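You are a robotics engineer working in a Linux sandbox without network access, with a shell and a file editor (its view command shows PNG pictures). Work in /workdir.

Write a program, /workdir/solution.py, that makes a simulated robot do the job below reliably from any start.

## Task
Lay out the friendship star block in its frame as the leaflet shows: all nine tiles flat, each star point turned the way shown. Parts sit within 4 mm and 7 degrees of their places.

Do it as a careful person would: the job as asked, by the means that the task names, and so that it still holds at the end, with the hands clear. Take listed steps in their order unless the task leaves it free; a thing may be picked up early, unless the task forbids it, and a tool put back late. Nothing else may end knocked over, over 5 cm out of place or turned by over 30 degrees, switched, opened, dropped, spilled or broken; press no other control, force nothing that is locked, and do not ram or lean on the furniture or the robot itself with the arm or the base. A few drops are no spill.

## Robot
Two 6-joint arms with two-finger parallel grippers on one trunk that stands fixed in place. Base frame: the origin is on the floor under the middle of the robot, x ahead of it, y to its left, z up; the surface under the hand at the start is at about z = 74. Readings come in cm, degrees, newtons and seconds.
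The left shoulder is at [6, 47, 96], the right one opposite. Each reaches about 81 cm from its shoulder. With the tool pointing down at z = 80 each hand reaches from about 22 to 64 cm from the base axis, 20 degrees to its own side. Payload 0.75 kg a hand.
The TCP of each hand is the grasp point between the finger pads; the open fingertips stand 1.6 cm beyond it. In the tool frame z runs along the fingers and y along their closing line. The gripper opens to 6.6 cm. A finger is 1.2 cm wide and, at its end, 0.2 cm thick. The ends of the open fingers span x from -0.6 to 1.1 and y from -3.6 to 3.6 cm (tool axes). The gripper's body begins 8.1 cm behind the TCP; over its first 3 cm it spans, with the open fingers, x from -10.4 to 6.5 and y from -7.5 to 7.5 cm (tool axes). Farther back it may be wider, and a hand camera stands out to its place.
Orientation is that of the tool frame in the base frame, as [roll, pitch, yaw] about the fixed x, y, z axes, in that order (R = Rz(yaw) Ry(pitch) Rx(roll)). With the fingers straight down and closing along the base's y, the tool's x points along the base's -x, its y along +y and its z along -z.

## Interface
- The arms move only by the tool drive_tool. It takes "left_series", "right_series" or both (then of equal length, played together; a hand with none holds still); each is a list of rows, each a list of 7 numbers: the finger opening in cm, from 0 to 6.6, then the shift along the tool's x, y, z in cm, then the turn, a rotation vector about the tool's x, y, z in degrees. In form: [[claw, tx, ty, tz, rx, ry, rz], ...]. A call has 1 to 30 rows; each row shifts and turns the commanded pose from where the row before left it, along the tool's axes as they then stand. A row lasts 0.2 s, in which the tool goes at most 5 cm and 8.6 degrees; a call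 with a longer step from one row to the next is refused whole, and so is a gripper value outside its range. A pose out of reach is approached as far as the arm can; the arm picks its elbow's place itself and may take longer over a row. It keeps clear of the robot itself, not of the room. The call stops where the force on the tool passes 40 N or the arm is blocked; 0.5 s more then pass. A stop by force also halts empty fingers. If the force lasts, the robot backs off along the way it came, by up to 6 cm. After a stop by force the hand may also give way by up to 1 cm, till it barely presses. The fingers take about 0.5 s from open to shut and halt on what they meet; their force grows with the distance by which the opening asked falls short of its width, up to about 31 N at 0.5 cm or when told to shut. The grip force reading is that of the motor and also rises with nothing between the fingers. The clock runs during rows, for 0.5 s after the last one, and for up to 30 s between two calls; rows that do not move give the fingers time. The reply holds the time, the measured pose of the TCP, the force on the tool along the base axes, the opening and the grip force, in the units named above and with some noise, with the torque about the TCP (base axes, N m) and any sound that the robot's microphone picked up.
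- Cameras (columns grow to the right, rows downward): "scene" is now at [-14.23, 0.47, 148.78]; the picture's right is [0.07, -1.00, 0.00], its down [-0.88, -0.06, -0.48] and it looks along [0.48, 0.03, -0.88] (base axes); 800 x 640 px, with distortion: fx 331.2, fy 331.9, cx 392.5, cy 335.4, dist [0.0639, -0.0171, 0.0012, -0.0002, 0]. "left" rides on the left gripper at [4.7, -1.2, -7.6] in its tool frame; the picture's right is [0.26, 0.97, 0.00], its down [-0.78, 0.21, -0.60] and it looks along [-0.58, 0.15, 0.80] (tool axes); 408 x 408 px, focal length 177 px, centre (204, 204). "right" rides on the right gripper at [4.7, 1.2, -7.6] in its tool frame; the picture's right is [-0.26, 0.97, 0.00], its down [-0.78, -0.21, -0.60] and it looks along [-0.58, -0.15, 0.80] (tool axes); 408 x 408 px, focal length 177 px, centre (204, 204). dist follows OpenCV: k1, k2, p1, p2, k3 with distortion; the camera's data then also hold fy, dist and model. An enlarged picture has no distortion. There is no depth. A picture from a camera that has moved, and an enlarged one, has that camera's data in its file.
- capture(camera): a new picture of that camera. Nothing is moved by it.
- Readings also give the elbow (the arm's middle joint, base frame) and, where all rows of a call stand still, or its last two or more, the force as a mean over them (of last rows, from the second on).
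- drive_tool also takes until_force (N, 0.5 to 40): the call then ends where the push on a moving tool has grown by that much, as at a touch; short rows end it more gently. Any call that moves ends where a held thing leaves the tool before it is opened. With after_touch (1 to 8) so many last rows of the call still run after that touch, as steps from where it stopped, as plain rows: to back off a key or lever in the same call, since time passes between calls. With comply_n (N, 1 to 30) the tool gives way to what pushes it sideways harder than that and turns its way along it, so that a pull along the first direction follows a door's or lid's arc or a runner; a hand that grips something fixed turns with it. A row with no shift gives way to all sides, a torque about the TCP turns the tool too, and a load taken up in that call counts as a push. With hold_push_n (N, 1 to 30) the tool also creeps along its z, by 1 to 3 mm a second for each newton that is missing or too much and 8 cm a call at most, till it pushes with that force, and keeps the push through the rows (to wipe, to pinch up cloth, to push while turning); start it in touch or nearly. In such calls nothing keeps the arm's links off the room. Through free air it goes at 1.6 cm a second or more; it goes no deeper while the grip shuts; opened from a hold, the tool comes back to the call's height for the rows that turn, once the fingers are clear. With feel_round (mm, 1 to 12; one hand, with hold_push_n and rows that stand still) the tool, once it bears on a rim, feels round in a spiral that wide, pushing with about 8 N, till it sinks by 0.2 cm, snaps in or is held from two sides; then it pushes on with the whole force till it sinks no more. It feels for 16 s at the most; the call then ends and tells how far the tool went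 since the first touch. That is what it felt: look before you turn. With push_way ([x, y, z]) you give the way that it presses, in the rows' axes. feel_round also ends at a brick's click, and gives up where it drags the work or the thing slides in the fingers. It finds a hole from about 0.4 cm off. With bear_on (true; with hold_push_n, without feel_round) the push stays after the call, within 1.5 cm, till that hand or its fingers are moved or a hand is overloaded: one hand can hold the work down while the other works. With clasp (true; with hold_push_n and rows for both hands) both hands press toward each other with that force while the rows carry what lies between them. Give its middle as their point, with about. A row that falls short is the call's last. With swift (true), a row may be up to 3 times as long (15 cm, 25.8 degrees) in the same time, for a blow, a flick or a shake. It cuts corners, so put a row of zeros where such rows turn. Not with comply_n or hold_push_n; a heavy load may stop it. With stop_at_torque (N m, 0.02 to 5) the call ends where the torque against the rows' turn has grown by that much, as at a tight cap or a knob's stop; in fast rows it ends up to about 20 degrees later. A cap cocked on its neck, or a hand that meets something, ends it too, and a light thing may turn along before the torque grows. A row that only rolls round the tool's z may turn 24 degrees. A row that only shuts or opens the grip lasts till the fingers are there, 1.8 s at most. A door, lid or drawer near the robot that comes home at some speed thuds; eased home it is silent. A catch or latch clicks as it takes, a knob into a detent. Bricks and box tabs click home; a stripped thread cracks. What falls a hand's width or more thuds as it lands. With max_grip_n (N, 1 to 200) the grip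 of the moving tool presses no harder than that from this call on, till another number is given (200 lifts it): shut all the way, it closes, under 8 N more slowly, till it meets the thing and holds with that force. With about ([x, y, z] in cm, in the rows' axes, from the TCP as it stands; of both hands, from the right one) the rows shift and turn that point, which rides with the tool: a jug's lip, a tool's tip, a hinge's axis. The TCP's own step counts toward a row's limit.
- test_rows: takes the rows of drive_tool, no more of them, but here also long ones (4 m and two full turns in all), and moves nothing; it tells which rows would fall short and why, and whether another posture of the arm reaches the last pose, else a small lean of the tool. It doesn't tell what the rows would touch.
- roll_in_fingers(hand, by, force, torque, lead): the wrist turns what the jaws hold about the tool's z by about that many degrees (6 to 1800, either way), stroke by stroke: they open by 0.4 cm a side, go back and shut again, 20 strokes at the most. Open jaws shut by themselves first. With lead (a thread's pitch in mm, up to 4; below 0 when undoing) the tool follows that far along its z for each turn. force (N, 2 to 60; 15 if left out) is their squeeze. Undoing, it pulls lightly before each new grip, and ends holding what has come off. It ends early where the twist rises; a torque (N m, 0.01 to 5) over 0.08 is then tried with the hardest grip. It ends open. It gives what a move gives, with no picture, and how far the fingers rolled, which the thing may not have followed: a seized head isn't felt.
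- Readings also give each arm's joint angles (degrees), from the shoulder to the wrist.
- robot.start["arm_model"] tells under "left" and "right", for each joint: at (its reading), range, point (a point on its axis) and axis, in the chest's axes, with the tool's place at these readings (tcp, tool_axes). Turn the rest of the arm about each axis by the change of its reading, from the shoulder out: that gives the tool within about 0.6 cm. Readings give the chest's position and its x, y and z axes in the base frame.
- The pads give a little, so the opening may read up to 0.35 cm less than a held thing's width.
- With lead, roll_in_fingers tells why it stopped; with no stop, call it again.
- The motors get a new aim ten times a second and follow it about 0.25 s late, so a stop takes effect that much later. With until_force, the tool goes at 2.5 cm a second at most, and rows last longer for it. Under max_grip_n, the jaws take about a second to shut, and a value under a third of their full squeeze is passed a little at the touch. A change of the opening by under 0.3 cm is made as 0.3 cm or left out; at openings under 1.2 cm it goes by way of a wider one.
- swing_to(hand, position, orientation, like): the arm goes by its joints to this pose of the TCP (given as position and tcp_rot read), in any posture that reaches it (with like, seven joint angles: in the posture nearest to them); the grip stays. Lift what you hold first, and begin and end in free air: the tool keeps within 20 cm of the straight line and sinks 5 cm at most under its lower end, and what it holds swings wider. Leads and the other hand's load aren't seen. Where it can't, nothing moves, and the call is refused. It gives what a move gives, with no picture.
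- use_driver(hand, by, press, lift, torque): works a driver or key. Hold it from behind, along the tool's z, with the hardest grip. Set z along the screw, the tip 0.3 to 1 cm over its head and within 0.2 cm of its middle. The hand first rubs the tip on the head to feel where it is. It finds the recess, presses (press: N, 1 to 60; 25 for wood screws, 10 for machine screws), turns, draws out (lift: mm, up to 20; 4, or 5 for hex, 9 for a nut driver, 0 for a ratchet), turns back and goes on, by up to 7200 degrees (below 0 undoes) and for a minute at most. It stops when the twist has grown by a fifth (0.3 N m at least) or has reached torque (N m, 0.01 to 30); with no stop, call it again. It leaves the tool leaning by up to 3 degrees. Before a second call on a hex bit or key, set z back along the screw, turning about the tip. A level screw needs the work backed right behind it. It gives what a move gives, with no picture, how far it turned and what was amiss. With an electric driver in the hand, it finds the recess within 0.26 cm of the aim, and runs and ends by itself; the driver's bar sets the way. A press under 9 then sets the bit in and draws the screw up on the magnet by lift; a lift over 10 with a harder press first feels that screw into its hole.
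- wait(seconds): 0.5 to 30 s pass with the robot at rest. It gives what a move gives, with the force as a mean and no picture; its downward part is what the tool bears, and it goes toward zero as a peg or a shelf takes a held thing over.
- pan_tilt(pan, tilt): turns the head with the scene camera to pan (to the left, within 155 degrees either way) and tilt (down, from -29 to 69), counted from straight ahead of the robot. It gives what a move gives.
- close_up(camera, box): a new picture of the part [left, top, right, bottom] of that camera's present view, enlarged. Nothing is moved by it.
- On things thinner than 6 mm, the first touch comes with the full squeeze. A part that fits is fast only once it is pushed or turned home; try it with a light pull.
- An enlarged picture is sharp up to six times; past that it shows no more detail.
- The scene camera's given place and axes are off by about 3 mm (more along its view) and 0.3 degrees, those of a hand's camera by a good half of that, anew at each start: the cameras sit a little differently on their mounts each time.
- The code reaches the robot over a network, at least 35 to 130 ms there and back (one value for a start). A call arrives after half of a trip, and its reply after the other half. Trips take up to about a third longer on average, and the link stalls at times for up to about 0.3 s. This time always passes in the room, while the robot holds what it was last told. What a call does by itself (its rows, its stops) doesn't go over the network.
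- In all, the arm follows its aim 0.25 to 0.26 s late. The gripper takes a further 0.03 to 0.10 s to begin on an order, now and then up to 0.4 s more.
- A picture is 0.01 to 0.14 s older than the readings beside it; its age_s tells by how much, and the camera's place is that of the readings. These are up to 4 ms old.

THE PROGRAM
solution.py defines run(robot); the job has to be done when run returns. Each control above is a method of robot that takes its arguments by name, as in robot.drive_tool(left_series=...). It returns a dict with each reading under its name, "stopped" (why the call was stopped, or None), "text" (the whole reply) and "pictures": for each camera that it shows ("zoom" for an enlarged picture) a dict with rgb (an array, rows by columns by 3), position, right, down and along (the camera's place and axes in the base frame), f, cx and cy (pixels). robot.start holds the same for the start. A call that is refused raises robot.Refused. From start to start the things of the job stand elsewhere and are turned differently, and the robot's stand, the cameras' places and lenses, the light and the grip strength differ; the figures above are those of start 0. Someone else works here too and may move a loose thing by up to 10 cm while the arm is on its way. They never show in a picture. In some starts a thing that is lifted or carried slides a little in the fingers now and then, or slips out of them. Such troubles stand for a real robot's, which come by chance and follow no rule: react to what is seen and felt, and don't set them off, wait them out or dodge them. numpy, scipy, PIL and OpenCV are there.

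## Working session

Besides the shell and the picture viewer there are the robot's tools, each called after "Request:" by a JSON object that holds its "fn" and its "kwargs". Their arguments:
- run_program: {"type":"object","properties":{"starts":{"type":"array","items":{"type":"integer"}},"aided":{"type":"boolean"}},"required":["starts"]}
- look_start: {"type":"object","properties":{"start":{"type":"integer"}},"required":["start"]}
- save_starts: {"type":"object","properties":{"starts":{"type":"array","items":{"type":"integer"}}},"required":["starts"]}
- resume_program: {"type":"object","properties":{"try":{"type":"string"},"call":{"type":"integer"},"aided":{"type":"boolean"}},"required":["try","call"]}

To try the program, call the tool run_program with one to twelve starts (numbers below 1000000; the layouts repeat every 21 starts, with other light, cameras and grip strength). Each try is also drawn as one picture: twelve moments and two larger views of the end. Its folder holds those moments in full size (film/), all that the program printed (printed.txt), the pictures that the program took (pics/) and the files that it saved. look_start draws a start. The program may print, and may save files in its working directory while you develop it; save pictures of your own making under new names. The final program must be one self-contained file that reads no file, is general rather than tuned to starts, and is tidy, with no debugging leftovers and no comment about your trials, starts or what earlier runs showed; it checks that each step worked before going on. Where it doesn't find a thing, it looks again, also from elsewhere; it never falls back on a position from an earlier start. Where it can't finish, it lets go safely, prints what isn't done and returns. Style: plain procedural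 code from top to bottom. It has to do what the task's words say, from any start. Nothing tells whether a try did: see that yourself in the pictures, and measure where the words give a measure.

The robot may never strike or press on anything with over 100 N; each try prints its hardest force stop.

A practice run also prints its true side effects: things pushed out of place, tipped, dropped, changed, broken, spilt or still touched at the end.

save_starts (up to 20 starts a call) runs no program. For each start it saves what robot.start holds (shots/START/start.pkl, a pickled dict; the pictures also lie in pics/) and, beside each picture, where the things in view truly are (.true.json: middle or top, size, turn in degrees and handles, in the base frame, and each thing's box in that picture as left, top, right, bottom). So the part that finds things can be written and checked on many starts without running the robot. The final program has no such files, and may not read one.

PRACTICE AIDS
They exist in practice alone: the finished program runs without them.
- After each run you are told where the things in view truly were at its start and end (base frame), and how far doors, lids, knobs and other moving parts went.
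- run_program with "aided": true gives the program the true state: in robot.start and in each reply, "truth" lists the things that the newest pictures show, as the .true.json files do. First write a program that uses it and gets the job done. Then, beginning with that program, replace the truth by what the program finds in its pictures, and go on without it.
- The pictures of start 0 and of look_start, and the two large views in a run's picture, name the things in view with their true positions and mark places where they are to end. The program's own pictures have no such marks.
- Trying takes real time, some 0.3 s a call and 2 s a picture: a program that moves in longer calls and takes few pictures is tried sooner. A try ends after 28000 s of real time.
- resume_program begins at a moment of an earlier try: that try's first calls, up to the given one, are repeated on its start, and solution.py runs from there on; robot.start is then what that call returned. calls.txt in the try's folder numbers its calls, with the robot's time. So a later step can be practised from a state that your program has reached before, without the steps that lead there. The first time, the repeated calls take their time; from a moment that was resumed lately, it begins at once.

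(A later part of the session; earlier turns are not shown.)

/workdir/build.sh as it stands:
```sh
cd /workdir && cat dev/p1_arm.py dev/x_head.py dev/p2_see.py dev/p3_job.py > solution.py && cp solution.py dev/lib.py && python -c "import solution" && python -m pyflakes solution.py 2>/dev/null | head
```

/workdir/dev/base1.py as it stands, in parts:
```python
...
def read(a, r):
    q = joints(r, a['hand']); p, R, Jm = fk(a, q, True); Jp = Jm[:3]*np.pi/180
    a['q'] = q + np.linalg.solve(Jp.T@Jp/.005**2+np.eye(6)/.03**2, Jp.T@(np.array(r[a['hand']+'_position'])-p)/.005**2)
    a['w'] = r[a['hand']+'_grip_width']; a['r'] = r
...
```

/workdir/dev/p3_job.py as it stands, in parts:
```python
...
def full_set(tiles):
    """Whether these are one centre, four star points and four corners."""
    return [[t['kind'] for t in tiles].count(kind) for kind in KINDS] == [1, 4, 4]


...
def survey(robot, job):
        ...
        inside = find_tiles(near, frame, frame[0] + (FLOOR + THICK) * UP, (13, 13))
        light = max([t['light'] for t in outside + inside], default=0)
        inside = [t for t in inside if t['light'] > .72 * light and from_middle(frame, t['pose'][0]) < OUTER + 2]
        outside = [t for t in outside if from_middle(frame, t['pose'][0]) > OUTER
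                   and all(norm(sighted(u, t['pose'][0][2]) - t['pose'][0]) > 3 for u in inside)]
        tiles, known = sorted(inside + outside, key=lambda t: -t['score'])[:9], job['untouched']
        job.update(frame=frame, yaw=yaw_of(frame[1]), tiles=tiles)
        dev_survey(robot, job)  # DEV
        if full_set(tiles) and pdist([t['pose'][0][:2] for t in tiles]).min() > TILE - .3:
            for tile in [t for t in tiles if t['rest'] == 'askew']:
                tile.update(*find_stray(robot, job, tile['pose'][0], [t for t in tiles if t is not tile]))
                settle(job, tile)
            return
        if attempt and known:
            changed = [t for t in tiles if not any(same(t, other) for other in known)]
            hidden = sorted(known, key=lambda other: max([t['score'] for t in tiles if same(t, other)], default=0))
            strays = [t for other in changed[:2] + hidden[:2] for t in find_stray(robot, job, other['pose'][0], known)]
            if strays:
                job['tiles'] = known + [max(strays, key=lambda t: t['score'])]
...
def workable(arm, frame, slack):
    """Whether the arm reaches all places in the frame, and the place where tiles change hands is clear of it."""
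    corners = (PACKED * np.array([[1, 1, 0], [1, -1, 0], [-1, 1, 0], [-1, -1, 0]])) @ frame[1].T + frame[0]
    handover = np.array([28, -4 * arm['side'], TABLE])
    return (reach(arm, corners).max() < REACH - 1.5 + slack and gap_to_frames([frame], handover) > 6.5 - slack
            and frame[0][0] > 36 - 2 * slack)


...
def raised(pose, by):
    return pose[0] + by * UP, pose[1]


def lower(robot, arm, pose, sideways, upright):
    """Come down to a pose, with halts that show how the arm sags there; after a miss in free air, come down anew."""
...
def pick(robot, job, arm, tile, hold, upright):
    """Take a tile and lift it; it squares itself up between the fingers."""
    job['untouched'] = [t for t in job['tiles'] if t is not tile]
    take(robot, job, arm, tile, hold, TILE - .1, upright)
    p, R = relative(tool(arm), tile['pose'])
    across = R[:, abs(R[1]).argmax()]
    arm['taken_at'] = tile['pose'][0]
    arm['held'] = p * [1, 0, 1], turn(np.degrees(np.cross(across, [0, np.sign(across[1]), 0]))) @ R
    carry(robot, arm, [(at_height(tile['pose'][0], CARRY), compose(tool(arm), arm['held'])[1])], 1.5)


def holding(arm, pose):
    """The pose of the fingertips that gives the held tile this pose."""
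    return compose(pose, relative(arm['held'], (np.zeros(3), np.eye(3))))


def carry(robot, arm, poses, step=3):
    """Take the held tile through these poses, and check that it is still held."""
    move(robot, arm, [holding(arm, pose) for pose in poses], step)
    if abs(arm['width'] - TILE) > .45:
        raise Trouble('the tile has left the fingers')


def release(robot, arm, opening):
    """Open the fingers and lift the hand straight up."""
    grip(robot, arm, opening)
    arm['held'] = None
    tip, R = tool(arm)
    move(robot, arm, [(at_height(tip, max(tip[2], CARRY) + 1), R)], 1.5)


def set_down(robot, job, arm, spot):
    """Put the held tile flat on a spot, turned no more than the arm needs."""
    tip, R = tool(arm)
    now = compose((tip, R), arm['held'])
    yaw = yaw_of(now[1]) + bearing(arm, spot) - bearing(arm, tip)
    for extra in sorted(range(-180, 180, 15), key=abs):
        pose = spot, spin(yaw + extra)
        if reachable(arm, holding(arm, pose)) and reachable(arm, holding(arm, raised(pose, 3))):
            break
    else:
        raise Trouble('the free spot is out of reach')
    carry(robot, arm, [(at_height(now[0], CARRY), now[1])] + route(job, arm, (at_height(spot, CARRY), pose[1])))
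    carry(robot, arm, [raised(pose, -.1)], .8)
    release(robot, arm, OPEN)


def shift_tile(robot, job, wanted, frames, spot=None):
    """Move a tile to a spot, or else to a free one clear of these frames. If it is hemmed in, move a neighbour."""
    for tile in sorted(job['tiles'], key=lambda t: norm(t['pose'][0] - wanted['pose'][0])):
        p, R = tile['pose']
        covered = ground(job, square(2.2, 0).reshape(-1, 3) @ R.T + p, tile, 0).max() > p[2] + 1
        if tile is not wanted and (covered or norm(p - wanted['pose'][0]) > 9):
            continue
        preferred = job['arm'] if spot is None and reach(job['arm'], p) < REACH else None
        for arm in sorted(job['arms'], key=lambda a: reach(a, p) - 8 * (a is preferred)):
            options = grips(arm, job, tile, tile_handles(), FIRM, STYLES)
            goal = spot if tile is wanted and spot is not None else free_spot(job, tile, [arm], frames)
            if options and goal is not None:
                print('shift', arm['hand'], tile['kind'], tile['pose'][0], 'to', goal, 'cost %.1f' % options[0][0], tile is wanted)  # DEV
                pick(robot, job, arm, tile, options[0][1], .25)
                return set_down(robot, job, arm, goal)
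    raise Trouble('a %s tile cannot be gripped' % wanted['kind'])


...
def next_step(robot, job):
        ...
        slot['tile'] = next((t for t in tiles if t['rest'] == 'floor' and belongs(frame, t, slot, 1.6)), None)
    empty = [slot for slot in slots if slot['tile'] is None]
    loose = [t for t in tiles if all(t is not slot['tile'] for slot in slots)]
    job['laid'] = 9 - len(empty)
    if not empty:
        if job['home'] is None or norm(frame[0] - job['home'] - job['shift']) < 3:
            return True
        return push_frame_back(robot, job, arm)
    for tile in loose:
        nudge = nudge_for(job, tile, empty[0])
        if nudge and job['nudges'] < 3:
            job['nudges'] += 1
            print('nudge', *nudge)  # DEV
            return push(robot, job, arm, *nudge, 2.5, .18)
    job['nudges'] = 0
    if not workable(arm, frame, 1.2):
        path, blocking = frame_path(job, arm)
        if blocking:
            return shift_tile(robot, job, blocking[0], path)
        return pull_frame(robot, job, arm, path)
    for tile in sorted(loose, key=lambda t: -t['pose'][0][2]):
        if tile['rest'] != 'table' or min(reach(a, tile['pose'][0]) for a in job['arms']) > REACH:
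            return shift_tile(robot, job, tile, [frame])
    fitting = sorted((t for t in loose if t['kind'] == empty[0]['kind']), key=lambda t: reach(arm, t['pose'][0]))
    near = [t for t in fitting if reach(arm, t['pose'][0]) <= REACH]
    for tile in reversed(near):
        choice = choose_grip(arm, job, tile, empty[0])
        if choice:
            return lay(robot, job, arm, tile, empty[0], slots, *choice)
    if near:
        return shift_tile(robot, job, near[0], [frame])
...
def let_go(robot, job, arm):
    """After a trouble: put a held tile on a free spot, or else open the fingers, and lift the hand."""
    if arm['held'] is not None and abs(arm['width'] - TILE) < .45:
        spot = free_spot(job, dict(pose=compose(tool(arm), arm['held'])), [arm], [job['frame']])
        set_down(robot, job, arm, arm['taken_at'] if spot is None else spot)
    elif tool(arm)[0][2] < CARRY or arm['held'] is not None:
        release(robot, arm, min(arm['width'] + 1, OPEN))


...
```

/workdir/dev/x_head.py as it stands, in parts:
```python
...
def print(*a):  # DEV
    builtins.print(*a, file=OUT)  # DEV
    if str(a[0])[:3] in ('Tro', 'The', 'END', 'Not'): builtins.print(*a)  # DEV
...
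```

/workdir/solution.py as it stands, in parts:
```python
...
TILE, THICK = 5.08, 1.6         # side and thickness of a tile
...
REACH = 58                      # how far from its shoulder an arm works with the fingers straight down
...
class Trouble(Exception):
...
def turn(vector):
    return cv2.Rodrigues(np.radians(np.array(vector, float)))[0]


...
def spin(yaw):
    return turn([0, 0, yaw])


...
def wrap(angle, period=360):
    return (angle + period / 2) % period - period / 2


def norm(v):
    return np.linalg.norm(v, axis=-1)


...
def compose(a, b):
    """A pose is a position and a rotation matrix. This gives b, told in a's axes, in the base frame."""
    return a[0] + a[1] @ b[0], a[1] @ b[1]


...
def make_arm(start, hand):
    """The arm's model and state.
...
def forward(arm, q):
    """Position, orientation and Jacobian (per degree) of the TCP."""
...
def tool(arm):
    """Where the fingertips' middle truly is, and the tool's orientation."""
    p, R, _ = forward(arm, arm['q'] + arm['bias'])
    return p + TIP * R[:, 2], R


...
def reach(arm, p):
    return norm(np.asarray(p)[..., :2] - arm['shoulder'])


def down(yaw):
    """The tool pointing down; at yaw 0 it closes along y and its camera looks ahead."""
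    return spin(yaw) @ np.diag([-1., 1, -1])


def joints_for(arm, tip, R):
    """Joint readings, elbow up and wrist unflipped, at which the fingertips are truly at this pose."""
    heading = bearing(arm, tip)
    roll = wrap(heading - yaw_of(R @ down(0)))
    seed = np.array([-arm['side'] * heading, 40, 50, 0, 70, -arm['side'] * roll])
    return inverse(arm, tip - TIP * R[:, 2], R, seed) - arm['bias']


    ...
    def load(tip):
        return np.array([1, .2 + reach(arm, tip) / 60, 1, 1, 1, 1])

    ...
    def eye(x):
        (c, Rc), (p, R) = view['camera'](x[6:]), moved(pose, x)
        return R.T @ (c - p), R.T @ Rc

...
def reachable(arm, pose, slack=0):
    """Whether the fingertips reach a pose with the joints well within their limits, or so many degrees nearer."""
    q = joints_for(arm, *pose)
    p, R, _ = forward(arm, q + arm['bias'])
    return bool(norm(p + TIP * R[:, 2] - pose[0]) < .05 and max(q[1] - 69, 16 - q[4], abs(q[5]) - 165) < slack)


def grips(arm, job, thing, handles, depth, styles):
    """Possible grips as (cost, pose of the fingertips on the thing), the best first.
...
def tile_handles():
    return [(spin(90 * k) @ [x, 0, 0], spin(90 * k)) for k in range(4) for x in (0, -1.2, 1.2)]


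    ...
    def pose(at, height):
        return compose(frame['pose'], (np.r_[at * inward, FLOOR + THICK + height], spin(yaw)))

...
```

View /workdir/v.png

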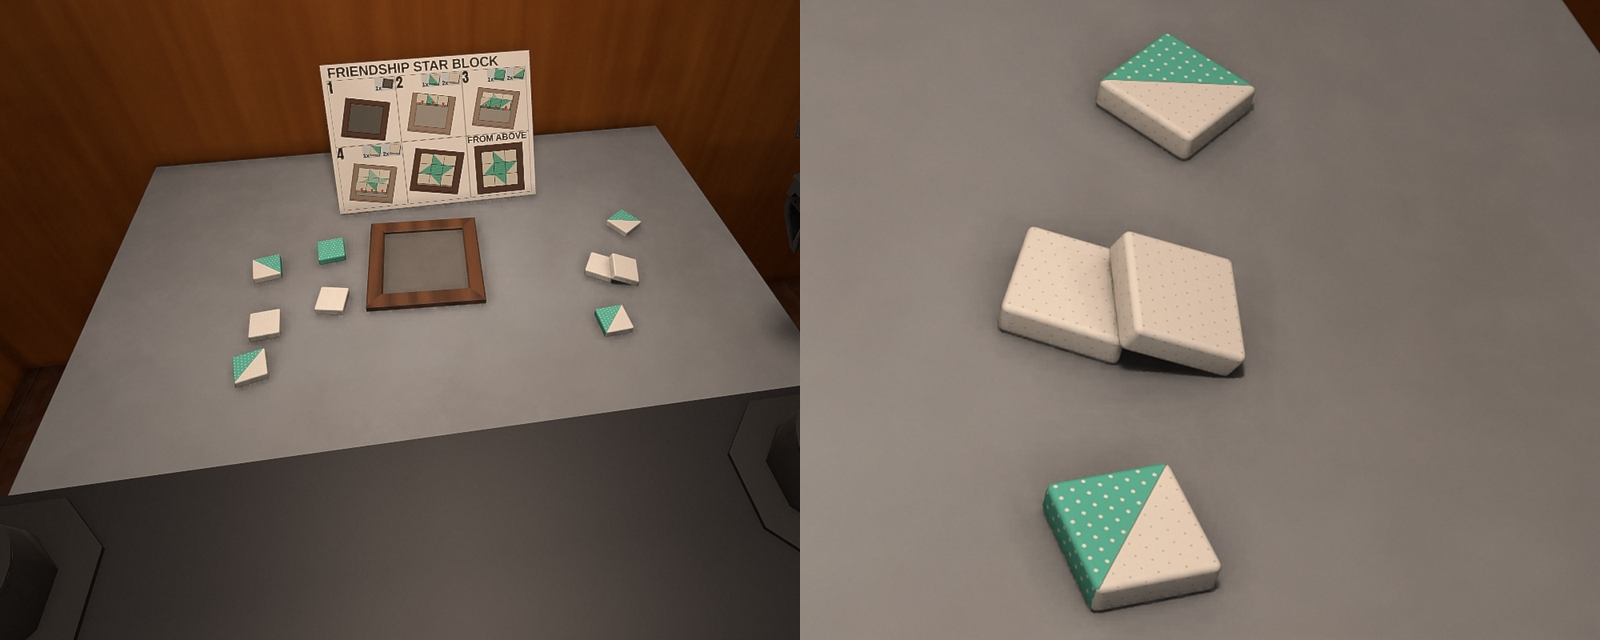

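```bash
cd /workdir && python - <<'EOF'
s = open('dev/p3_job.py').read()
def rep(a, b):
    global s
    assert s.count(a) == 1, a
    s = s.replace(a, b)
rep("""        if full_set(tiles) and pdist([t['pose'][0][:2] for t in tiles]).min() > TILE - .3:
            for tile in [t for t in tiles if t['rest'] == 'askew']:
""", """        askew = [t for t in tiles if t['rest'] == 'askew']
        apart = [t['pose'][0][:2] for t in tiles if t['rest'] != 'askew' or len(askew) > 1]
        if full_set(tiles) and pdist(apart).min() > TILE - .3:
            for tile in askew:
""")
rep('''    """Put the held tile flat on a spot, turned no more than the arm needs."""
''', '''    """Put the held tile flat on a spot, turned no more than the arm needs.

    The spot counts as taken from here on, so that another one is chosen if something stops the tile above it."""
''')
rep("""    carry(robot, arm, [raised(pose, -.1)], .8)
""", """    job['tiles'] = job['tiles'] + [dict(pose=pose)]
    lower(robot, arm, holding(arm, raised(pose, .6)), 1, .5)
    carry(robot, arm, [raised(pose, -.1)], .8)
""")
rep("""    job['nudges'] = 0
    if not workable(arm, frame, 1.2):
""", """    job['nudges'] = 0
    astray = [t for t in loose if t['rest'] != 'table']
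    if astray:
        return shift_tile(robot, job, max(astray, key=lambda t: t['pose'][0][2]), [frame])
    if not workable(arm, frame, 1.2):
""")
rep("""    for tile in sorted(loose, key=lambda t: -t['pose'][0][2]):
        if tile['rest'] != 'table' or min(reach(a, tile['pose'][0]) for a in job['arms']) > REACH:
""", """    for tile in loose:
        if min(reach(a, tile['pose'][0]) for a in job['arms']) > REACH:
""")
rep("""                pick(robot, job, arm, tile, options[0][1], .25)
""", """                pick(robot, job, arm, tile, options[0][1], .25)
                goal = dev_block(job, arm, tile, goal)  # DEV
""")
open('dev/p3_job.py', 'w').write(s)
open('dev/x_head.py', 'a').write('''BLOCKS = 0  # DEV
COUNT = []  # DEV
def dev_block(job, arm, tile, goal):  # DEV
    COUNT.append(1)  # DEV
    near = [t for t in job['untouched'] if t['rest'] == 'table' and 30 < reach(arm, t['pose'][0]) < 53]  # DEV
    if not BLOCKS or len(COUNT) % 2 == 0 or len(COUNT) > 8 or not near: return goal  # DEV
    rng = np.random.default_rng(int(abs(goal[0] + job['frame'][0][0]) * 1000))  # DEV
    t = min(near, key=lambda t: norm(t['pose'][0] - goal))  # DEV
    goal = t['pose'][0] + spin(rng.uniform(0, 360)) @ [rng.uniform(1, 6), 0, 0]  # DEV
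    print('BLOCK', t['pose'][0], goal)  # DEV
    return goal  # DEV
''')
EOF
sed -i 's/^BLOCKS = 0/BLOCKS = 1/' dev/x_head.py; sh build.sh; grep -n "^BLOCKS\|^DROPS\|^RIDES" solution.py
```

```text
281:DROPS = False  # DEV
301:RIDES = False  # DEV
317:BLOCKS = 1  # DEV
```

Request:
{"fn": "run_program", "kwargs": {"starts": [6010,6011,6012,6013], "aided": true}}

```text
start 6010: the program ran to its end; ended at 653 s after 451 calls; force stops 0; side effects: none; picture: runs/030_start6010/film.png
truly, at the start (base frame, cm): block frame middle [55.8, -2.2, 74.8], turned 177.0 degrees; corner tile middle [48.6, 14.9, 74.8], turned 169.0 degrees; star point tile middle [37.8, -24.5, 74.8], turned -165.0 degrees; corner tile middle [54.5, -22.0, 74.8], turned -176.0 degrees; star point tile middle [57.9, 27.4, 74.8], turned 99.0 degrees; centre tile middle [60.9, 15.6, 74.8], turned 97.0 degrees; star point tile middle [60.3, -43.3, 74.8], turned 123.0 degrees; corner tile middle [55.4, -31.5, 74.8], turned -121.0 degrees; star point tile middle [36.9, 27.3, 74.8], turned -167.0 degrees; corner tile middle [44.9, 26.1, 74.8], turned 5.0 degrees
truly, at the end (base frame, cm): block frame middle [55.1, -0.9, 74.8], turned 179.0 degrees; corner tile middle [49.9, 4.1, 75.6], turned 89.0 degrees; star point tile middle [55.0, -6.1, 75.6], turned 179.0 degrees; corner tile middle [60.1, 4.0, 75.6], turned 180.0 degrees; star point tile middle [50.0, -1.0, 75.6], turned 89.0 degrees; centre tile middle [55.1, -1.1, 75.6], turned -1.0 degrees; star point tile middle [60.2, -1.1, 75.6], turned -91.0 degrees; corner tile middle [60.1, -6.2, 75.6], turned 179.0 degrees; star point tile middle [55.0, 4.0, 75.6], turned -1.0 degrees; corner tile middle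 [50.0, -6.1, 75.6], turned -91.0 degrees
Trouble: the hand does not come down where it should
Trouble: the hand does not come down where it should
Trouble: the hand does not come down where it should
Trouble: the hand does not come down where it should
Trouble: the hand does not come down where it should
Trouble: the hand does not come down where it should
Trouble: a move was stopped: stopped in row 1 (left hand): the held thing left the tool; the commanded pose is now the measured one
The block is laid: all nine tiles lie flat in the frame as the leaflet shows.
END laid 9

start 6011: the program ran to its end; ended at 739 s after 523 calls; force stops 0; side effects: none; picture: runs/030_start6011/film.png
truly, at the start (base frame, cm): block frame middle [56.0, 1.1, 74.8], turned -97.0 degrees; corner tile middle [57.0, 33.3, 74.8], turned 173.0 degrees; star point tile middle [55.2, -17.0, 74.8], turned 159.0 degrees; corner tile middle [58.8, -28.2, 74.8], turned 157.0 degrees; star point tile middle [53.4, 24.1, 74.8], turned 128.0 degrees; centre tile middle [39.4, 25.7, 74.8], turned -113.0 degrees; star point tile middle [44.6, -25.4, 74.8], turned 96.0 degrees; corner tile middle [68.1, -22.3, 74.8], turned 1.0 degrees; star point tile middle [68.7, 30.6, 74.8], turned -20.0 degrees; corner tile middle [35.8, 37.6, 74.8], turned 144.0 degrees
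truly, at the end (base frame, cm): block frame middle [55.6, 0.3, 74.8], turned -100.0 degrees; corner tile middle [61.4, 4.5, 75.6], turned 170.0 degrees; star point tile middle [54.6, -4.6, 75.6], turned 170.0 degrees; corner tile middle [51.4, 6.3, 75.6], turned -100.0 degrees; star point tile middle [56.4, 5.4, 75.6], turned -10.0 degrees; centre tile middle [55.5, 0.4, 75.6], turned -100.0 degrees; star point tile middle [50.5, 1.3, 75.6], turned 80.0 degrees; corner tile middle [49.6, -3.7, 75.6], turned 80.0 degrees; star point tile middle [60.5, -0.5, 75.6], turned -100.0 degrees; corner tile middle [59.6, -5.5, 75.6], turned 170.0 degrees
Trouble: the hand does not come down where it should
Trouble: the hand does not come down where it should
Trouble: the corner is not where it was seen
Trouble: the hand does not come down where it should
The block is laid: all nine tiles lie flat in the frame as the leaflet shows.
END laid 9

start 6012: the program ran to its end; ended at 751 s after 499 calls; force stops 0; side effects: none; picture: runs/030_start6012/film.png
truly, at the start (base frame, cm): block frame middle [59.3, -6.3, 74.8], turned 89.0 degrees; corner tile middle [67.1, 26.8, 74.8], turned 132.0 degrees; star point tile middle [36.6, 1.9, 74.8], turned -29.0 degrees; corner tile middle [39.2, -12.9, 74.8], turned 117.0 degrees; star point tile middle [58.6, 12.7, 74.8], turned 15.0 degrees; centre tile middle [39.5, 13.1, 74.8], turned 116.0 degrees; star point tile middle [41.7, -23.7, 74.8], turned 13.0 degrees; corner tile middle [50.5, -41.4, 74.8], turned -141.0 degrees; star point tile middle [39.5, 22.4, 74.8], turned -77.0 degrees; corner tile middle [53.7, 23.6, 74.8], turned -22.0 degrees
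truly, at the end (base frame, cm): block frame middle [58.9, -4.5, 74.8], turned 93.0 degrees; corner tile middle [53.5, 0.2, 75.6], turned 3.0 degrees; star point tile middle [63.9, -4.4, 75.6], turned -87.0 degrees; corner tile middle [64.1, -9.5, 75.6], turned 93.0 degrees; star point tile middle [58.6, 0.4, 75.6], turned 3.0 degrees; centre tile middle [58.8, -4.7, 75.6], turned 3.0 degrees; star point tile middle [59.0, -9.7, 75.6], turned -177.0 degrees; corner tile middle [63.6, 0.7, 75.6], turned -177.0 degrees; star point tile middle [53.7, -4.9, 75.6], turned 93.0 degrees; corner tile middle [53.9, -10.0, 75.6], turned -87.0 degrees
Trouble: the corner is not where it was seen
Trouble: the hand does not come down where it should
Trouble: the hand does not come down where it should
Trouble: the hand does not come down where it should
Trouble: a move was stopped: stopped in row 1 (right hand): the held thing left the tool; the commanded pose is now the measured one
Trouble: a move was stopped: stopped in row 8 (right hand): the held thing left the tool; the commanded pose is now the measured one
The block is laid: all nine tiles lie flat in the frame as the leaflet shows.
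END laid 9

start 6013: the program ran to its end; ended at 585 s after 415 calls; force stops 0; side effects: none; picture: runs/030_start6013/film.png
truly, at the start (base frame, cm): block frame middle [35.7, -7.1, 74.8], turned 89.0 degrees; corner tile middle [30.7, 22.3, 74.8], turned -119.0 degrees; star point tile middle [63.1, 6.5, 74.8], turned 130.0 degrees; corner tile middle [72.2, -34.4, 74.8], turned 95.0 degrees; star point tile middle [52.7, -17.8, 74.8], turned 43.0 degrees; centre tile middle [61.9, -11.0, 74.8], turned 121.0 degrees; star point tile middle [31.2, -25.8, 74.8], turned -103.0 degrees; corner tile middle [53.5, -27.3, 74.8], turned -142.0 degrees; star point tile middle [45.3, 24.6, 74.8], turned -147.0 degrees; corner tile middle [54.5, 10.3, 74.8], turned -110.0 degrees
truly, at the end (base frame, cm): block frame middle [36.6, -7.5, 74.8], turned 91.0 degrees; corner tile middle [31.4, -2.7, 75.6], turned -179.0 degrees; star point tile middle [36.5, -2.6, 75.6], turned 2.0 degrees; corner tile middle [41.7, -2.5, 75.6], turned 91.0 degrees; star point tile middle [41.8, -7.5, 75.6], turned -89.0 degrees; centre tile middle [36.7, -7.7, 75.6], turned 91.0 degrees; star point tile middle [36.8, -12.7, 75.6], turned -179.0 degrees; corner tile middle [41.9, -12.6, 75.6], turned -179.0 degrees; star point tile middle [31.6, -7.8, 75.6], turned 91.0 degrees; corner tile middle [31.7, -12.9, 75.6], turned -179.0 degrees
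Trouble: the hand does not come down where it should
Trouble: the hand does not come down where it should
The block is laid: all nine tiles lie flat in the frame as the leaflet shows.
END laid 9
```

```bash
cd /workdir && for r in runs/030_*; do echo "== $r"; grep -A9 "^BLOCK" $r/log.txt | grep -v "see\|bias\|calibr" | cut -c1-120 | awk '/^survey/{skip=1} /^BLOCK/{skip=0} !skip'; done | head -120; grep -h -B7 "left the tool" runs/030_start6010/log.txt runs/030_start6012/log.txt | cut -c1-150
```

```text
== runs/030_start6010
BLOCK [ 54.93 -31.86  75.6 ] [ 57.93 -31.01  75.6 ]
   route [ 37.67 -24.52] [array([ 53., -39.]), array([ 59., -36.])] [ 57.93 -31.01]
   lower 0 [0.06 0.01 1.06] trim -0.08
Trouble: the hand does not come down where it should
   route [ 58.55 -31.12] [array([ 59., -36.])] [ 50. -41.]
   lower 0 [-0.02 -0.03  0.2 ] trim 0.05
BLOCK [48.17 15.02 75.6 ] [48.8  12.64 75.6 ]
   route [59.56 15.58] [] [48.8  12.64]
   lower 0 [-0.2   0.02  0.97] trim 0.11
Trouble: the hand does not come down where it should
   route [47.65 12.56] [] [40.  7.]
   lower 0 [-0.12  0.05  0.04] trim 0.00
BLOCK [48.16 15.39 75.6 ] [53.01 15.89 75.6 ]
   route [36.79 27.38] [array([41., 21.]), array([53., 21.])] [53.01 15.89]
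   lower 0 [ 0.26 -0.05  0.84] trim 0.00
Trouble: the hand does not come down where it should
   route [53.5  15.84] [] [44.  6.]
   lower 0 [-0.22  0.09  0.8 ] trim 0.17
Trouble: the hand does not come down where it should
   route [43.97  6.08] [] [35. 11.]
   lower 0 [-0.09  0.02  0.77] trim 0.15
Trouble: the hand does not come down where it should
--
BLOCK [44.52 26.34 75.6 ] [45.52 26.91 75.6 ]
   route [48.24 15.1 ] [] [45.52 26.91]
   lower 0 [0.03 0.08 0.95] trim -0.01
Trouble: the hand does not come down where it should
   route [45.86 26.98] [] [48. 37.]
Trouble: a move was stopped: stopped in row 1 (left hand): the held thing left the tool; the commanded pose is now the m
== runs/030_start6011
BLOCK [35.4  37.53 75.6 ] [38.77 38.73 75.6 ]
   route [39.56 25.71] [] [38.77 38.73]
   lower 0 [ 0.43 -0.06  0.84] trim -0.06
   lower 1 [0.18 0.03 0.83] trim -0.24
Trouble: the hand does not come down where it should
   route [39.69 38.59] [] [49. 41.]
   lower 0 [-0.05  0.18  0.04] trim -0.14
BLOCK [56.51 33.25 75.6 ] [56.62 31.54 75.6 ]
   route [68.12 30.61] [] [56.62 31.54]
   lower 0 [ 0.29 -0.02  1.  ] trim -0.10
Trouble: the hand does not come down where it should
   route [56.68 31.6 ] [array([50., 36.])] [60. 43.]
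   lower 0 [0.01 0.07 0.08] trim 0.10
BLOCK [ 44.33 -25.68  75.6 ] [ 42.72 -31.01  75.6 ]
   route [ 54.76 -17.27] [array([ 50., -33.])] [ 42.72 -31.01]
   lower 0 [0.01 0.06 0.66] trim 0.05
      sank [0.05 0.03 0.13]
BLOCK [ 43.04 -36.24  75.6 ] [ 40.52 -37.4   75.6 ]
   route [ 44.77 -25.46] [array([ 38., -30.])] [ 40.52 -37.4 ]
   lower 0 [ 0.05 -0.12  0.97] trim -0.26
Trouble: the hand does not come down where it should
   route [ 41.02 -37.56] [] [ 45. -47.]
   lower 0 [0.08 0.02 0.09] trim -0.11
== runs/030_start6012
BLOCK [ 41.98 -23.78  75.6 ] [ 43.   -24.41  75.6 ]
   route [41.59 -4.59] [array([ 47., -18.])] [ 43.   -24.41]
   lower 0 [-0.04 -0.02  1.02] trim 0.14
Trouble: the hand does not come down where it should
   route [ 43.22 -24.45] [] [ 53. -27.]
   lower 0 [-0.04 -0.25  0.03] trim -0.04
BLOCK [ 50.6  -41.61  75.6 ] [ 47.03 -45.6   75.6 ]
   route [ 53.29 -27.18] [array([ 44., -42.])] [ 47.03 -45.6 ]
   lower 0 [ 0.1  -0.01  0.84] trim -0.03
Trouble: the hand does not come down where it should
   route [ 47.49 -45.75] [] [ 53. -54.]
   lower 0 [-0.08 -0.1   0.13] trim -0.01
BLOCK [53.54 23.85 75.6 ] [52.76 24.6  75.6 ]
   route [66.94 27.36] [array([59., 30.])] [52.76 24.6 ]
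   lower 0 [ 0.13 -0.07  0.99] trim 0.04
Trouble: the hand does not come down where it should
   route [52.72 24.71] [] [57. 34.]
   lower 0 [-0.06  0.03  0.24] trim 0.04
BLOCK [39.21 22.81 75.6 ] [34.59 20.06 75.6 ]
   route [50.95 12.64] [array([38., 15.])] [34.59 20.06]
   lower 0 [ 0.04 -0.2   0.53] trim -0.22
      sank [ 0.11 -0.32  0.22]
== runs/030_start6013
BLOCK [ 53.72 -27.15  75.6 ] [ 51.35 -32.27  75.6 ]
   route [ 31.32 -25.39] [] [ 51.35 -32.27]
   lower 0 [ 0.38 -0.    0.87] trim -0.19
   lower 1 [-0.04 -0.18  0.42] trim -0.37
      sank [-0.23 -0.24 -0.43]
BLOCK [ 51.16 -32.37  75.6 ] [ 49.95 -29.49  75.6 ]
   route [ 72.09 -34.45] [array([ 47., -39.]), array([ 44., -33.])] [ 49.95 -29.49]
   lower 0 [0.33 0.08 0.78] trim -0.12
   lower 1 [0.22 0.11 0.78] trim -0.30
Trouble: the hand does not come down where it should
   route [ 49.91 -29.27] [] [ 41. -35.]
   lower 0 [0.03 0.   0.08] trim -0.12
BLOCK [45.43 24.72 75.6 ] [40.38 22.42 75.6 ]
   route [62.73  7.36] [array([44.,  6.])] [40.38 22.42]
   lower 0 [ 0.17 -0.19  0.54] trim 0.08
      sank [ 0.22 -0.22  0.11]
BLOCK [46.3  24.69 75.6 ] [48.88 26.39 75.6 ]
   route [30.85 22.12] [array([44., 33.])] [48.88 26.39]
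   lower 0 [ 0.12 -0.1   0.97] trim -0.23
Trouble: the hand does not come down where it should
   route [49.24 26.21] [] [59. 29.]
   lower 0 [-0.1   0.01  0.08] trim -0.01
      sank [ 0.05 -0.07  0.09]
   grip 4.97 [ 0.04 -0.09  0.06]
BLOCK [44.52 26.34 75.6 ] [45.52 26.91 75.6 ]
   route [48.24 15.1 ] [] [45.52 26.91]
   lower 0 [0.03 0.08 0.95] trim -0.01
Trouble: the hand does not come down where it should
   route [45.86 26.98] [] [48. 37.]
Trouble: a move was stopped: stopped in row 1 (left hand): the held thing left the tool; the commanded pose is now the measured one
--
      sank [-0.02  0.06 -0.1 ]
   grip 4.97 [ 0.01  0.21 -0.11]
   route [33.76  2.11] [] [ 43.37 -15.16]
   held [0.88 1.   0.   1.   0.06] [ 0.37 -0.   -0.8 ] [-0.08 -0.   -0.03] [ 0.   -0.25 -0.  ] 4.97
   see frame 0 True [0.94 1.   0.24 1.   0.   1.   0.98 0.78] [-0.1  -0.11  0.  ] 0.2 change [-0.01  0.02  0.01  0.05  0.05  0.11]
   bias True [-0.06 -0.07 -0.07  1.74 -0.19 -0.54] [0.34 0.24 0.45 0.24 0.28 0.77]
   lower 0 [-0.06 -0.03  0.04] trim -0.12
Trouble: a move was stopped: stopped in row 1 (right hand): the held thing left the tool; the commanded pose is now the measured one
--
   see point 8 False [0.28 0.39 0.33 0.39] [-0.02 -0.15  0.  ] -0.5 change [ 0.06  0.1   0.03 -0.17 -0.29  6.68]
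   see point -12 False [0.33 0.5  0.39 0.22] [-0.05 -0.1  -0.  ] 0.1 change [ -0.02  -0.07  -0.06   0.03  -0.53 -11.64]
   see point 12 False [0.22 0.33 0.56 0.44] [-0.04 -0.11  0.  ] -0.2 change [ 0.02  0.13  0.05 -0.01 -0.24 11.5 ]
   bias True [-0.07 -0.12 -0.1   1.62 -0.42 -0.52] [0.43 0.29 0.52 1.52 1.49 1.54]
   lower 0 [-0.07 -0.15 -0.03] trim 0.05
   grip 4.97 [-0.14 -0.13 -0.09]
   route [27.92  4.79] [] [43.53 -9.6 ]
Trouble: a move was stopped: stopped in row 8 (right hand): the held thing left the tool; the commanded pose is now the measured one
```

```bash
cd /workdir && python - <<'EOF'
s = open('dev/p3_job.py').read()
def rep(a, b):
    global s
    assert s.count(a) == 1, a
    s = s.replace(a, b)
rep("""    arm['taken_at'] = tile['pose'][0]
""", """    arm.update(taken_at=tile['pose'][0], spots_tried=0)
""")
rep("""    tip, R = tool(arm)
    now = compose((tip, R), arm['held'])
""", """    arm['spots_tried'] += 1
    tip, R = tool(arm)
    now = compose((tip, R), arm['held'])
""")
rep("""    if arm['held'] is not None and abs(arm['width'] - TILE) < .45:
""", """    if arm['held'] is not None and abs(arm['width'] - TILE) < .45 and arm['spots_tried'] < 2:
""")
open('dev/p3_job.py', 'w').write(s)
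EOF
sed -i 's/^BLOCKS = 1/BLOCKS = 0/; s/^DROPS = False/DROPS = True/' dev/x_head.py; sh build.sh; grep -n "^BLOCKS\|^DROPS\|^RIDES" solution.py
```

```text
281:DROPS = True  # DEV
301:RIDES = False  # DEV
317:BLOCKS = 0  # DEV
```

Request:
{"fn": "run_program", "kwargs": {"starts": [6014,6015,6016,6017], "aided": true}}

```text
start 6014: the program ran to its end; ended at 1140 s after 755 calls; force stops 0; side effects: none; picture: runs/031_start6014/film.png
truly, at the start (base frame, cm): block frame middle [40.9, -6.8, 74.8], turned -12.0 degrees; corner tile middle [62.7, 24.7, 74.8], turned 117.0 degrees; star point tile middle [66.3, -39.5, 74.8], turned -89.0 degrees; corner tile middle [55.5, -34.4, 74.8], turned 167.0 degrees; star point tile middle [27.1, 9.8, 74.8], turned 89.0 degrees; centre tile middle [42.2, 12.4, 74.8], turned -91.0 degrees; star point tile middle [27.0, -29.7, 74.8], turned 103.0 degrees; corner tile middle [58.5, -23.0, 74.8], turned 80.0 degrees; star point tile middle [49.1, 23.0, 74.8], turned 12.0 degrees; corner tile middle [59.9, 9.6, 74.8], turned -26.0 degrees
truly, at the end (base frame, cm): block frame middle [41.5, -6.9, 74.8], turned -8.0 degrees; corner tile middle [37.0, -1.2, 75.6], turned 82.0 degrees; star point tile middle [46.6, -7.8, 75.6], turned -98.0 degrees; corner tile middle [45.9, -12.8, 75.6], turned 172.0 degrees; star point tile middle [42.2, -2.0, 75.6], turned -6.0 degrees; centre tile middle [41.6, -7.1, 75.6], turned -98.0 degrees; star point tile middle [40.8, -12.1, 75.6], turned 172.0 degrees; corner tile middle [47.3, -2.7, 75.6], turned -7.0 degrees; star point tile middle [36.5, -6.4, 75.6], turned 82.0 degrees; corner tile middle [35.8, -11.4, 75.6], turned -98.0 degrees
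Trouble: test drop
Trouble: test drop
Trouble: test drop
Trouble: test drop
Trouble: test drop
Trouble: test drop
Trouble: the tile has left the fingers
Trouble: test drop
Trouble: test drop
Trouble: test drop
The block is laid: all nine tiles lie flat in the frame as the leaflet shows.
END laid 9

start 6015: the program ran to its end; ended at 122 s after 88 calls; force stops 0; side effects: none; picture: runs/031_start6015/film.png
truly, at the start (base frame, cm): block frame middle [43.3, -1.6, 74.8], turned -178.0 degrees; corner tile middle [53.1, 25.2, 74.8], turned 78.0 degrees; star point tile middle [33.1, -20.8, 74.8], turned -157.0 degrees; corner tile middle [67.1, -29.1, 74.8], turned 180.0 degrees; star point tile middle [70.5, 23.0, 74.8], turned -56.0 degrees; centre tile middle [60.1, 10.3, 74.8], turned -109.0 degrees; star point tile middle [44.2, -34.3, 74.8], turned 91.0 degrees; corner tile middle [58.2, -18.7, 74.8], turned -152.0 degrees; star point tile middle [36.6, 19.1, 74.8], turned -109.0 degrees; corner tile middle [61.7, -1.0, 74.8], turned -139.0 degrees
truly, at the end (base frame, cm): block frame middle [40.4, -11.5, 74.8], turned -175.0 degrees; corner tile middle [53.1, 25.2, 74.8], turned 78.0 degrees; star point tile middle [34.1, -30.7, 74.8], turned -172.0 degrees; corner tile middle [67.1, -29.1, 74.8], turned 180.0 degrees; star point tile middle [70.5, 23.0, 74.8], turned -56.0 degrees; centre tile middle [60.1, 10.3, 74.8], turned -109.0 degrees; star point tile middle [44.2, -34.3, 74.8], turned 91.0 degrees; corner tile middle [58.2, -18.7, 74.8], turned -152.0 degrees; star point tile middle [36.6, 19.1, 74.8], turned -109.0 degrees; corner tile middle [68.8, 4.3, 74.8], turned -140.0 degrees
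Trouble: the fingers missed the corner
Trouble: a corner tile cannot be gripped
Trouble: a corner tile cannot be gripped
Trouble: a corner tile cannot be gripped
Trouble: a corner tile cannot be gripped
Trouble: a corner tile cannot be gripped
Trouble: a corner tile cannot be gripped
Trouble: a corner tile cannot be gripped
Trouble: a corner tile cannot be gripped
Trouble: a corner tile cannot be gripped
Trouble: a corner tile cannot be gripped
Trouble: a corner tile cannot be gripped
Trouble: a corner tile cannot be gripped
Trouble: a corner tile cannot be gripped
Trouble: a corner tile cannot be gripped
Trouble: a corner tile cannot be gripped
Trouble: a corner tile cannot be gripped
Trouble: a corner tile cannot be gripped
Trouble: a corner tile cannot be gripped
Trouble: a corner tile cannot be gripped
Trouble: a corner tile cannot be gripped
Not done: 9 of the nine tiles are not in their places.
END laid 0

start 6016: the program ran to its end; ended at 1191 s after 773 calls; force stops 0; side effects: none; picture: runs/031_start6016/film.png
truly, at the start (base frame, cm): block frame middle [53.1, -5.8, 74.8], turned -83.0 degrees; corner tile middle [35.6, 11.7, 74.8], turned -123.0 degrees; star point tile middle [56.6, -42.2, 74.8], turned -64.0 degrees; corner tile middle [51.7, -32.1, 74.8], turned 17.0 degrees; star point tile middle [45.0, 17.5, 74.8], turned -138.0 degrees; centre tile middle [56.6, 16.3, 74.8], turned -19.0 degrees; star point tile middle [31.5, -18.7, 74.8], turned -158.0 degrees; corner tile middle [66.1, -32.4, 74.8], turned 177.0 degrees; star point tile middle [40.6, 34.5, 74.8], turned -164.0 degrees; corner tile middle [65.8, 26.7, 74.8], turned -85.0 degrees
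truly, at the end (base frame, cm): block frame middle [52.7, -5.2, 74.8], turned -82.0 degrees; corner tile middle [48.3, -11.0, 75.6], turned -172.0 degrees; star point tile middle [57.7, -4.6, 75.6], turned -82.0 degrees; corner tile middle [58.3, -9.7, 75.6], turned 8.0 degrees; star point tile middle [52.0, -0.3, 75.6], turned 8.0 degrees; centre tile middle [52.7, -5.3, 75.6], turned -82.0 degrees; star point tile middle [53.3, -10.4, 75.6], turned -172.0 degrees; corner tile middle [57.0, 0.5, 75.6], turned -172.0 degrees; star point tile middle [47.7, -6.0, 75.6], turned 98.0 degrees; corner tile middle [46.9, -1.0, 75.6], turned -172.0 degrees
Trouble: test drop
Trouble: test drop
Trouble: test drop
Trouble: test drop
Trouble: test drop
Trouble: test drop
Trouble: test drop
Trouble: test drop
Trouble: test drop
The block is laid: all nine tiles lie flat in the frame as the leaflet shows.
END laid 9

start 6017: the program ran to its end; ended at 1216 s after 774 calls; force stops 0; side effects: none; picture: runs/031_start6017/film.png
truly, at the start (base frame, cm): block frame middle [54.9, 2.2, 74.8], turned -93.0 degrees; corner tile middle [54.4, 34.4, 74.8], turned 89.0 degrees; star point tile middle [56.1, -31.5, 74.8], turned -55.0 degrees; corner tile middle [46.7, -29.7, 74.8], turned 121.0 degrees; star point tile middle [50.0, 23.6, 74.8], turned 104.0 degrees; centre tile middle [31.5, 1.9, 74.8], turned -175.0 degrees; star point tile middle [44.0, -18.0, 74.8], turned 2.0 degrees; corner tile middle [52.6, -18.6, 74.8], turned 17.0 degrees; star point tile middle [35.1, 10.6, 74.8], turned 103.0 degrees; corner tile middle [59.8, 19.4, 74.8], turned 113.0 degrees
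truly, at the end (base frame, cm): block frame middle [54.8, 0.9, 74.8], turned -96.0 degrees; corner tile middle [59.3, -4.6, 75.6], turned 84.0 degrees; star point tile middle [49.7, 1.5, 75.6], turned 84.0 degrees; corner tile middle [49.2, -3.5, 75.6], turned 174.0 degrees; star point tile middle [55.2, 6.1, 75.6], turned -6.0 degrees; centre tile middle [54.8, 1.0, 75.6], turned 174.0 degrees; star point tile middle [54.2, -4.1, 75.6], turned 174.0 degrees; corner tile middle [50.2, 6.6, 75.6], turned 84.0 degrees; star point tile middle [59.8, 0.5, 75.6], turned -96.0 degrees; corner tile middle [60.3, 5.6, 75.6], turned 174.0 degrees
Trouble: test drop
Trouble: test drop
Trouble: test drop
Trouble: test drop
Trouble: the hand does not come down where it should
Trouble: test drop
Trouble: test drop
Trouble: test drop
Trouble: test drop
Trouble: test drop
The block is laid: all nine tiles lie flat in the frame as the leaflet shows.
END laid 9
```

```bash
cd /workdir && sed -i 's/^DROPS = True/DROPS = False/' dev/x_head.py; sh build.sh; grep -v "   see .* False\|calibr" runs/031_start6015/log.txt | cut -c1-160 | sed -n 18,40p; cat > dev/t54.py <<'EOF'
import sys, pickle, numpy as np
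sys.path.insert(0, '/workdir')
import solution as S
np.set_printoptions(precision=1, suppress=True, linewidth=200)
start = pickle.load(open('shots/1/start.pkl', 'rb'))
m = start['arm_model']['left']
print('range', m['range']); print('points', np.array(m['point']).tolist()); print('at', m['at'], 'tcp', m['tcp'])
arm = S.make_arm(start, 'left')
for lean in 0, 30, 42, 46, 50, 54, 58:
    row = []
    for r in np.arange(55, 82, .25):
        tip = np.r_[arm['shoulder'] + r * np.array([np.cos(-.6), np.sin(-.6)]), 75.2]
        R = S.spin(np.degrees(-.6)) @ S.turn([0, -lean, 0]) @ S.down(0)
        q = S.joints_for(arm, tip, R); p, R2, _ = S.forward(arm, q)
        if S.norm(p + S.TIP * R2[:, 2] - tip) < .05: row.append((r, q, S.reachable(arm, (tip, R))))
    ok = [x for x in row if x[2]]
    print(lean, 'allowed', ok[-1][0] if ok else None, ok[-1][1] if ok else '', 'kinematic', row[-1][0], row[-1][1], 'body clearance %.1f' % (9.7 * np.cos(np.radians(lean)) - 6.5 * np.sin(np.radians(lean)) + 1.2))
    if lean in (46, 54):
        for x in row[-24::3]: print('     ', x[0], x[1], x[2])
EOF
python dev/t54.py
```

```text
   see frame -8 True [0.54 1.   0.63 0.   1.   1.   0.66 1.  ] [0.63 0.08 0.  ] 3.0 change [-0.    0.12  0.11 -2.18 -0.5  -2.36]
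   see frame 8 True [0.54 1.   0.63 0.   1.   1.   0.66 1.  ] [ 0.28 -0.69  0.  ] -3.1 change [ 0.4   0.17  0.05 -2.09 -0.42  4.19]
   see frame -12 True [0.   0.88 0.4  0.   1.   0.85 0.44 0.24] [-0.02  0.42  0.  ] 3.1 change [-0.23  0.    0.03 -1.01  0.08 -6.7 ]
   bias True [ 0.21  0.31  0.12 -2.3  -0.93  0.56] [0.37 0.27 0.53 0.23 0.6  0.98]
   lower 0 [-0.05 -0.15 -0.1 ] trim 0.09
   grip 2.83 [-0.04 -0.07 -0.1 ]
survey [ 0.13 -0.26] [ 40.68 -11.63] 4.6 9 
shift right corner [61.98 -1.11 75.6 ] to [ 57.  -29.   75.6] cost 3.0 True
   see corner 0 True [0.89 1.   0.22 0.89] [ 0.41 -0.37 -0.  ] -0.2 change [ 0.13 -0.05 -0.01  0.03 -0.13 -0.01]
   bias True [ 0.32  0.26  0.11 -2.26 -1.05  0.53] [0.34 0.27 0.51 0.27 0.58 0.85]
   lower 0 [-0.05 -0.22  0.1 ] trim 0.13
   grip 0.0 [ 0.03 -0.03  0.24]
Trouble: the fingers missed the corner
survey [ 0.33 -0.45] [ 40.89 -11.82] 4.6 9 
Trouble: a corner tile cannot be gripped
survey [ 0.33 -0.45] [ 40.89 -11.82] 4.6 9 
Trouble: a corner tile cannot be gripped
survey [ 0.33 -0.45] [ 40.89 -11.82] 4.6 9 
Trouble: a corner tile cannot be gripped
survey [ 0.33 -0.45] [ 40.89 -11.82] 4.6 9 
Trouble: a corner tile cannot be gripped
survey [ 0.33 -0.45] [ 40.89 -11.82] 4.6 9 
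Trouble: a corner tile cannot be gripped
range [[-175.0, 175.0], [-104.0, 70.0], [0.0, 0.0], [2.0, 178.0], [-175.0, 175.0], [-105.0, 126.0], [-175.0, 175.0]]
points [[6.0, 47.0, -4.81], [6.0, 47.0, 0.0], [6.0, 47.0, 0.0], [19.0, 57.64, 25.56], [34.45, 70.29, 24.31], [42.17, 76.61, 23.68], [41.99, 76.46, 13.21]]
at [-39.3, 22.1, 0.0, 71.48, -0.01, 87.72, -39.16] tcp [41.83, 76.32, 3.71]
0 allowed 59.75 [34.4 68.6 30.2 -0.  81.2 -0. ] kinematic 60.5 [34.4 75.1 17.1 -0.  87.8 -0. ] body clearance 10.9
30 allowed 70.0 [34.4 68.9 35.3 -0.  45.8 -0.1] kinematic 71.25 [34.4 77.7 17.3 -0.  55.  -0.1] body clearance 6.4
42 allowed 72.75 [34.4 68.5 41.3  0.  28.2 -0.1] kinematic 74.75 [34.4 80.3 17.3  0.  40.5 -0.1] body clearance 4.1
46 allowed 73.5 [34.4 68.8 43.   0.  22.3 -0.1] kinematic 75.75 [34.4 81.4 17.   0.  35.6 -0.1] body clearance 3.3
      70.0 [34.4 59.8 61.7  0.  12.4 -0.1] False
      70.75 [34.4 61.5 58.3  0.  14.3 -0.1] False
      71.5 [34.4 63.2 54.7  0.  16.2 -0.1] True
      72.25 [34.4 65.1 50.7  0.  18.3 -0.1] True
      73.0 [34.4 67.2 46.3  0.  20.6 -0.1] True
      73.75 [34.4 69.6 41.2  0.  23.2 -0.1] False
      74.5 [34.4 72.5 35.2  0.  26.3 -0.1] False
      75.25 [34.4 76.5 27.   0.  30.5 -0.1] False
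50 allowed None  kinematic 76.75 [34.4 85.3 11.2  0.  33.5 -0.1] body clearance 2.5
54 allowed None  kinematic 77.5 [34.4 86.5 11.2  0.  28.4 -0.1] body clearance 1.6
      71.75 [34.4 62.5 61.3  0.1  2.3 -0.2] False
      72.5 [34.4 64.1 57.8  0.1  4.1 -0.1] False
      73.25 [34.4 65.8 54.2  0.   6.1 -0.1] False
      74.0 [34.4 67.7 50.1  0.   8.2 -0.1] False
      74.75 [34.4 69.8 45.7  0.  10.6 -0.1] False
      75.5 [34.4 72.2 40.6  0.  13.3 -0.1] False
      76.25 [34.4 75.2 34.4  0.  16.5 -0.1] False
      77.0 [34.4 79.3 25.8  0.  20.9 -0.1] False
58 allowed None  kinematic 78.0 [34.4 83.6 19.4  0.  19.  -0.1] body clearance 0.8
```

```bash
cd /workdir && cat > dev/t55.py <<'EOF'
import sys, pickle, glob, json, numpy as np
sys.path.insert(0, '/workdir')
import solution as S
np.set_printoptions(precision=1, suppress=True, linewidth=200)
start = pickle.load(open('shots/1/start.pkl', 'rb'))
arm = S.make_arm(start, 'left')
job = dict(frame=(np.array([0, 200, 74.]), np.eye(3)), tiles=[])
def envelope(styles):
    res = []
    for off in range(0, 46, 5):
        lo, hi = 66, 80
        for _ in range(7):
            r = (lo + hi) / 2
            tile = dict(kind='corner', pose=(np.r_[arm['shoulder'] + r * np.array([np.cos(-.6), np.sin(-.6)]), 75.6], S.spin(np.degrees(-.6) + off)))
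            if S.grips(arm, job, tile, S.tile_handles()[::3], S.FIRM, styles): lo = r
            else: hi = r
        res.append(lo)
    return np.array(res)
lay = []
for f in sorted(glob.glob('shots/*/pics/000_scene.true.json')):
    d = json.load(open(f)); d = d['things'] if isinstance(d, dict) else d
    lay.append([(t['name'], np.array(t['centre'][:2]), t['yaw']) for t in d if 'centre' in t])
rng = np.random.default_rng(0); cases = []
for L in lay:
    for n, p, yaw in L:
        if 'tile' not in n: continue
        for _ in range(200):
            a = rng.uniform(0, 2 * np.pi); q = p + rng.uniform(5, 10) * np.array([np.cos(a), np.sin(a)])
            if q[0] > 73 or any(np.linalg.norm(q - o) < (14 if 'frame' in m else 6) for m, o, _ in L if o is not p): continue
            cases.append([(np.hypot(q[0] - 6, q[1] - s), abs(S.wrap(np.degrees(np.arctan2(q[1] - s, q[0] - 6)) - yaw, 90))) for s in (47, -47)])
cases = np.array(cases)
def report(name, env):
    ok = (cases[..., 0] < np.interp(cases[..., 1], range(0, 46, 5), env)).any(1)
    print(name, env, 'unreachable %.2f%%' % (100 - 100 * ok.mean()))
report('now', envelope(S.STYLES))
old = S.reachable
def reachable(arm, pose, slack=0):
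    q = S.joints_for(arm, *pose); p, R, _ = S.forward(arm, q + arm['bias'])
    return bool(S.norm(p + S.TIP * R[:, 2] - pose[0]) < .05 and max(q[1] - 69.7, 10 - q[4], abs(q[5]) - 165) < slack)
report('+50', envelope(S.STYLES + [(6, 48, 1.9, 15, 7), (7, 52, 1.9, 15, 7)]))
report('+skew', envelope(S.STYLES + [(6, 46, 1.9, 20, 7), (6, 49, 1.9, 20, 7), (7, 52, 1.9, 20, 7)]))
S.reachable = reachable
report('+50 relaxed', envelope(S.STYLES + [(6, 48, 1.9, 15, 7), (7, 52, 1.9, 15, 7)]))
report('drag', np.array([74.5 + 2.54 / np.cos(np.radians(o)) - .9 for o in range(0, 46, 5)]))
print(len(lay), len(cases))
EOF
python dev/t55.py
```

```text
now [74.9 74.9 74.8 74.9 74.9 74.8 74.4 74.  73.3 72.6] unreachable 1.12%
+50 [75.6 75.5 75.5 75.5 75.5 75.4 75.5 75.1 74.3 73.4] unreachable 0.78%
+skew [75.7 75.6 75.6 75.6 75.5 75.6 75.5 75.4 75.  74.2] unreachable 0.74%
+50 relaxed [76.3 76.3 76.2 76.2 76.3 76.1 75.7 75.3 74.5 73.8] unreachable 0.64%
drag [76.1 76.1 76.2 76.2 76.3 76.4 76.5 76.7 76.9 77.2] unreachable 0.48%
20 29093
```

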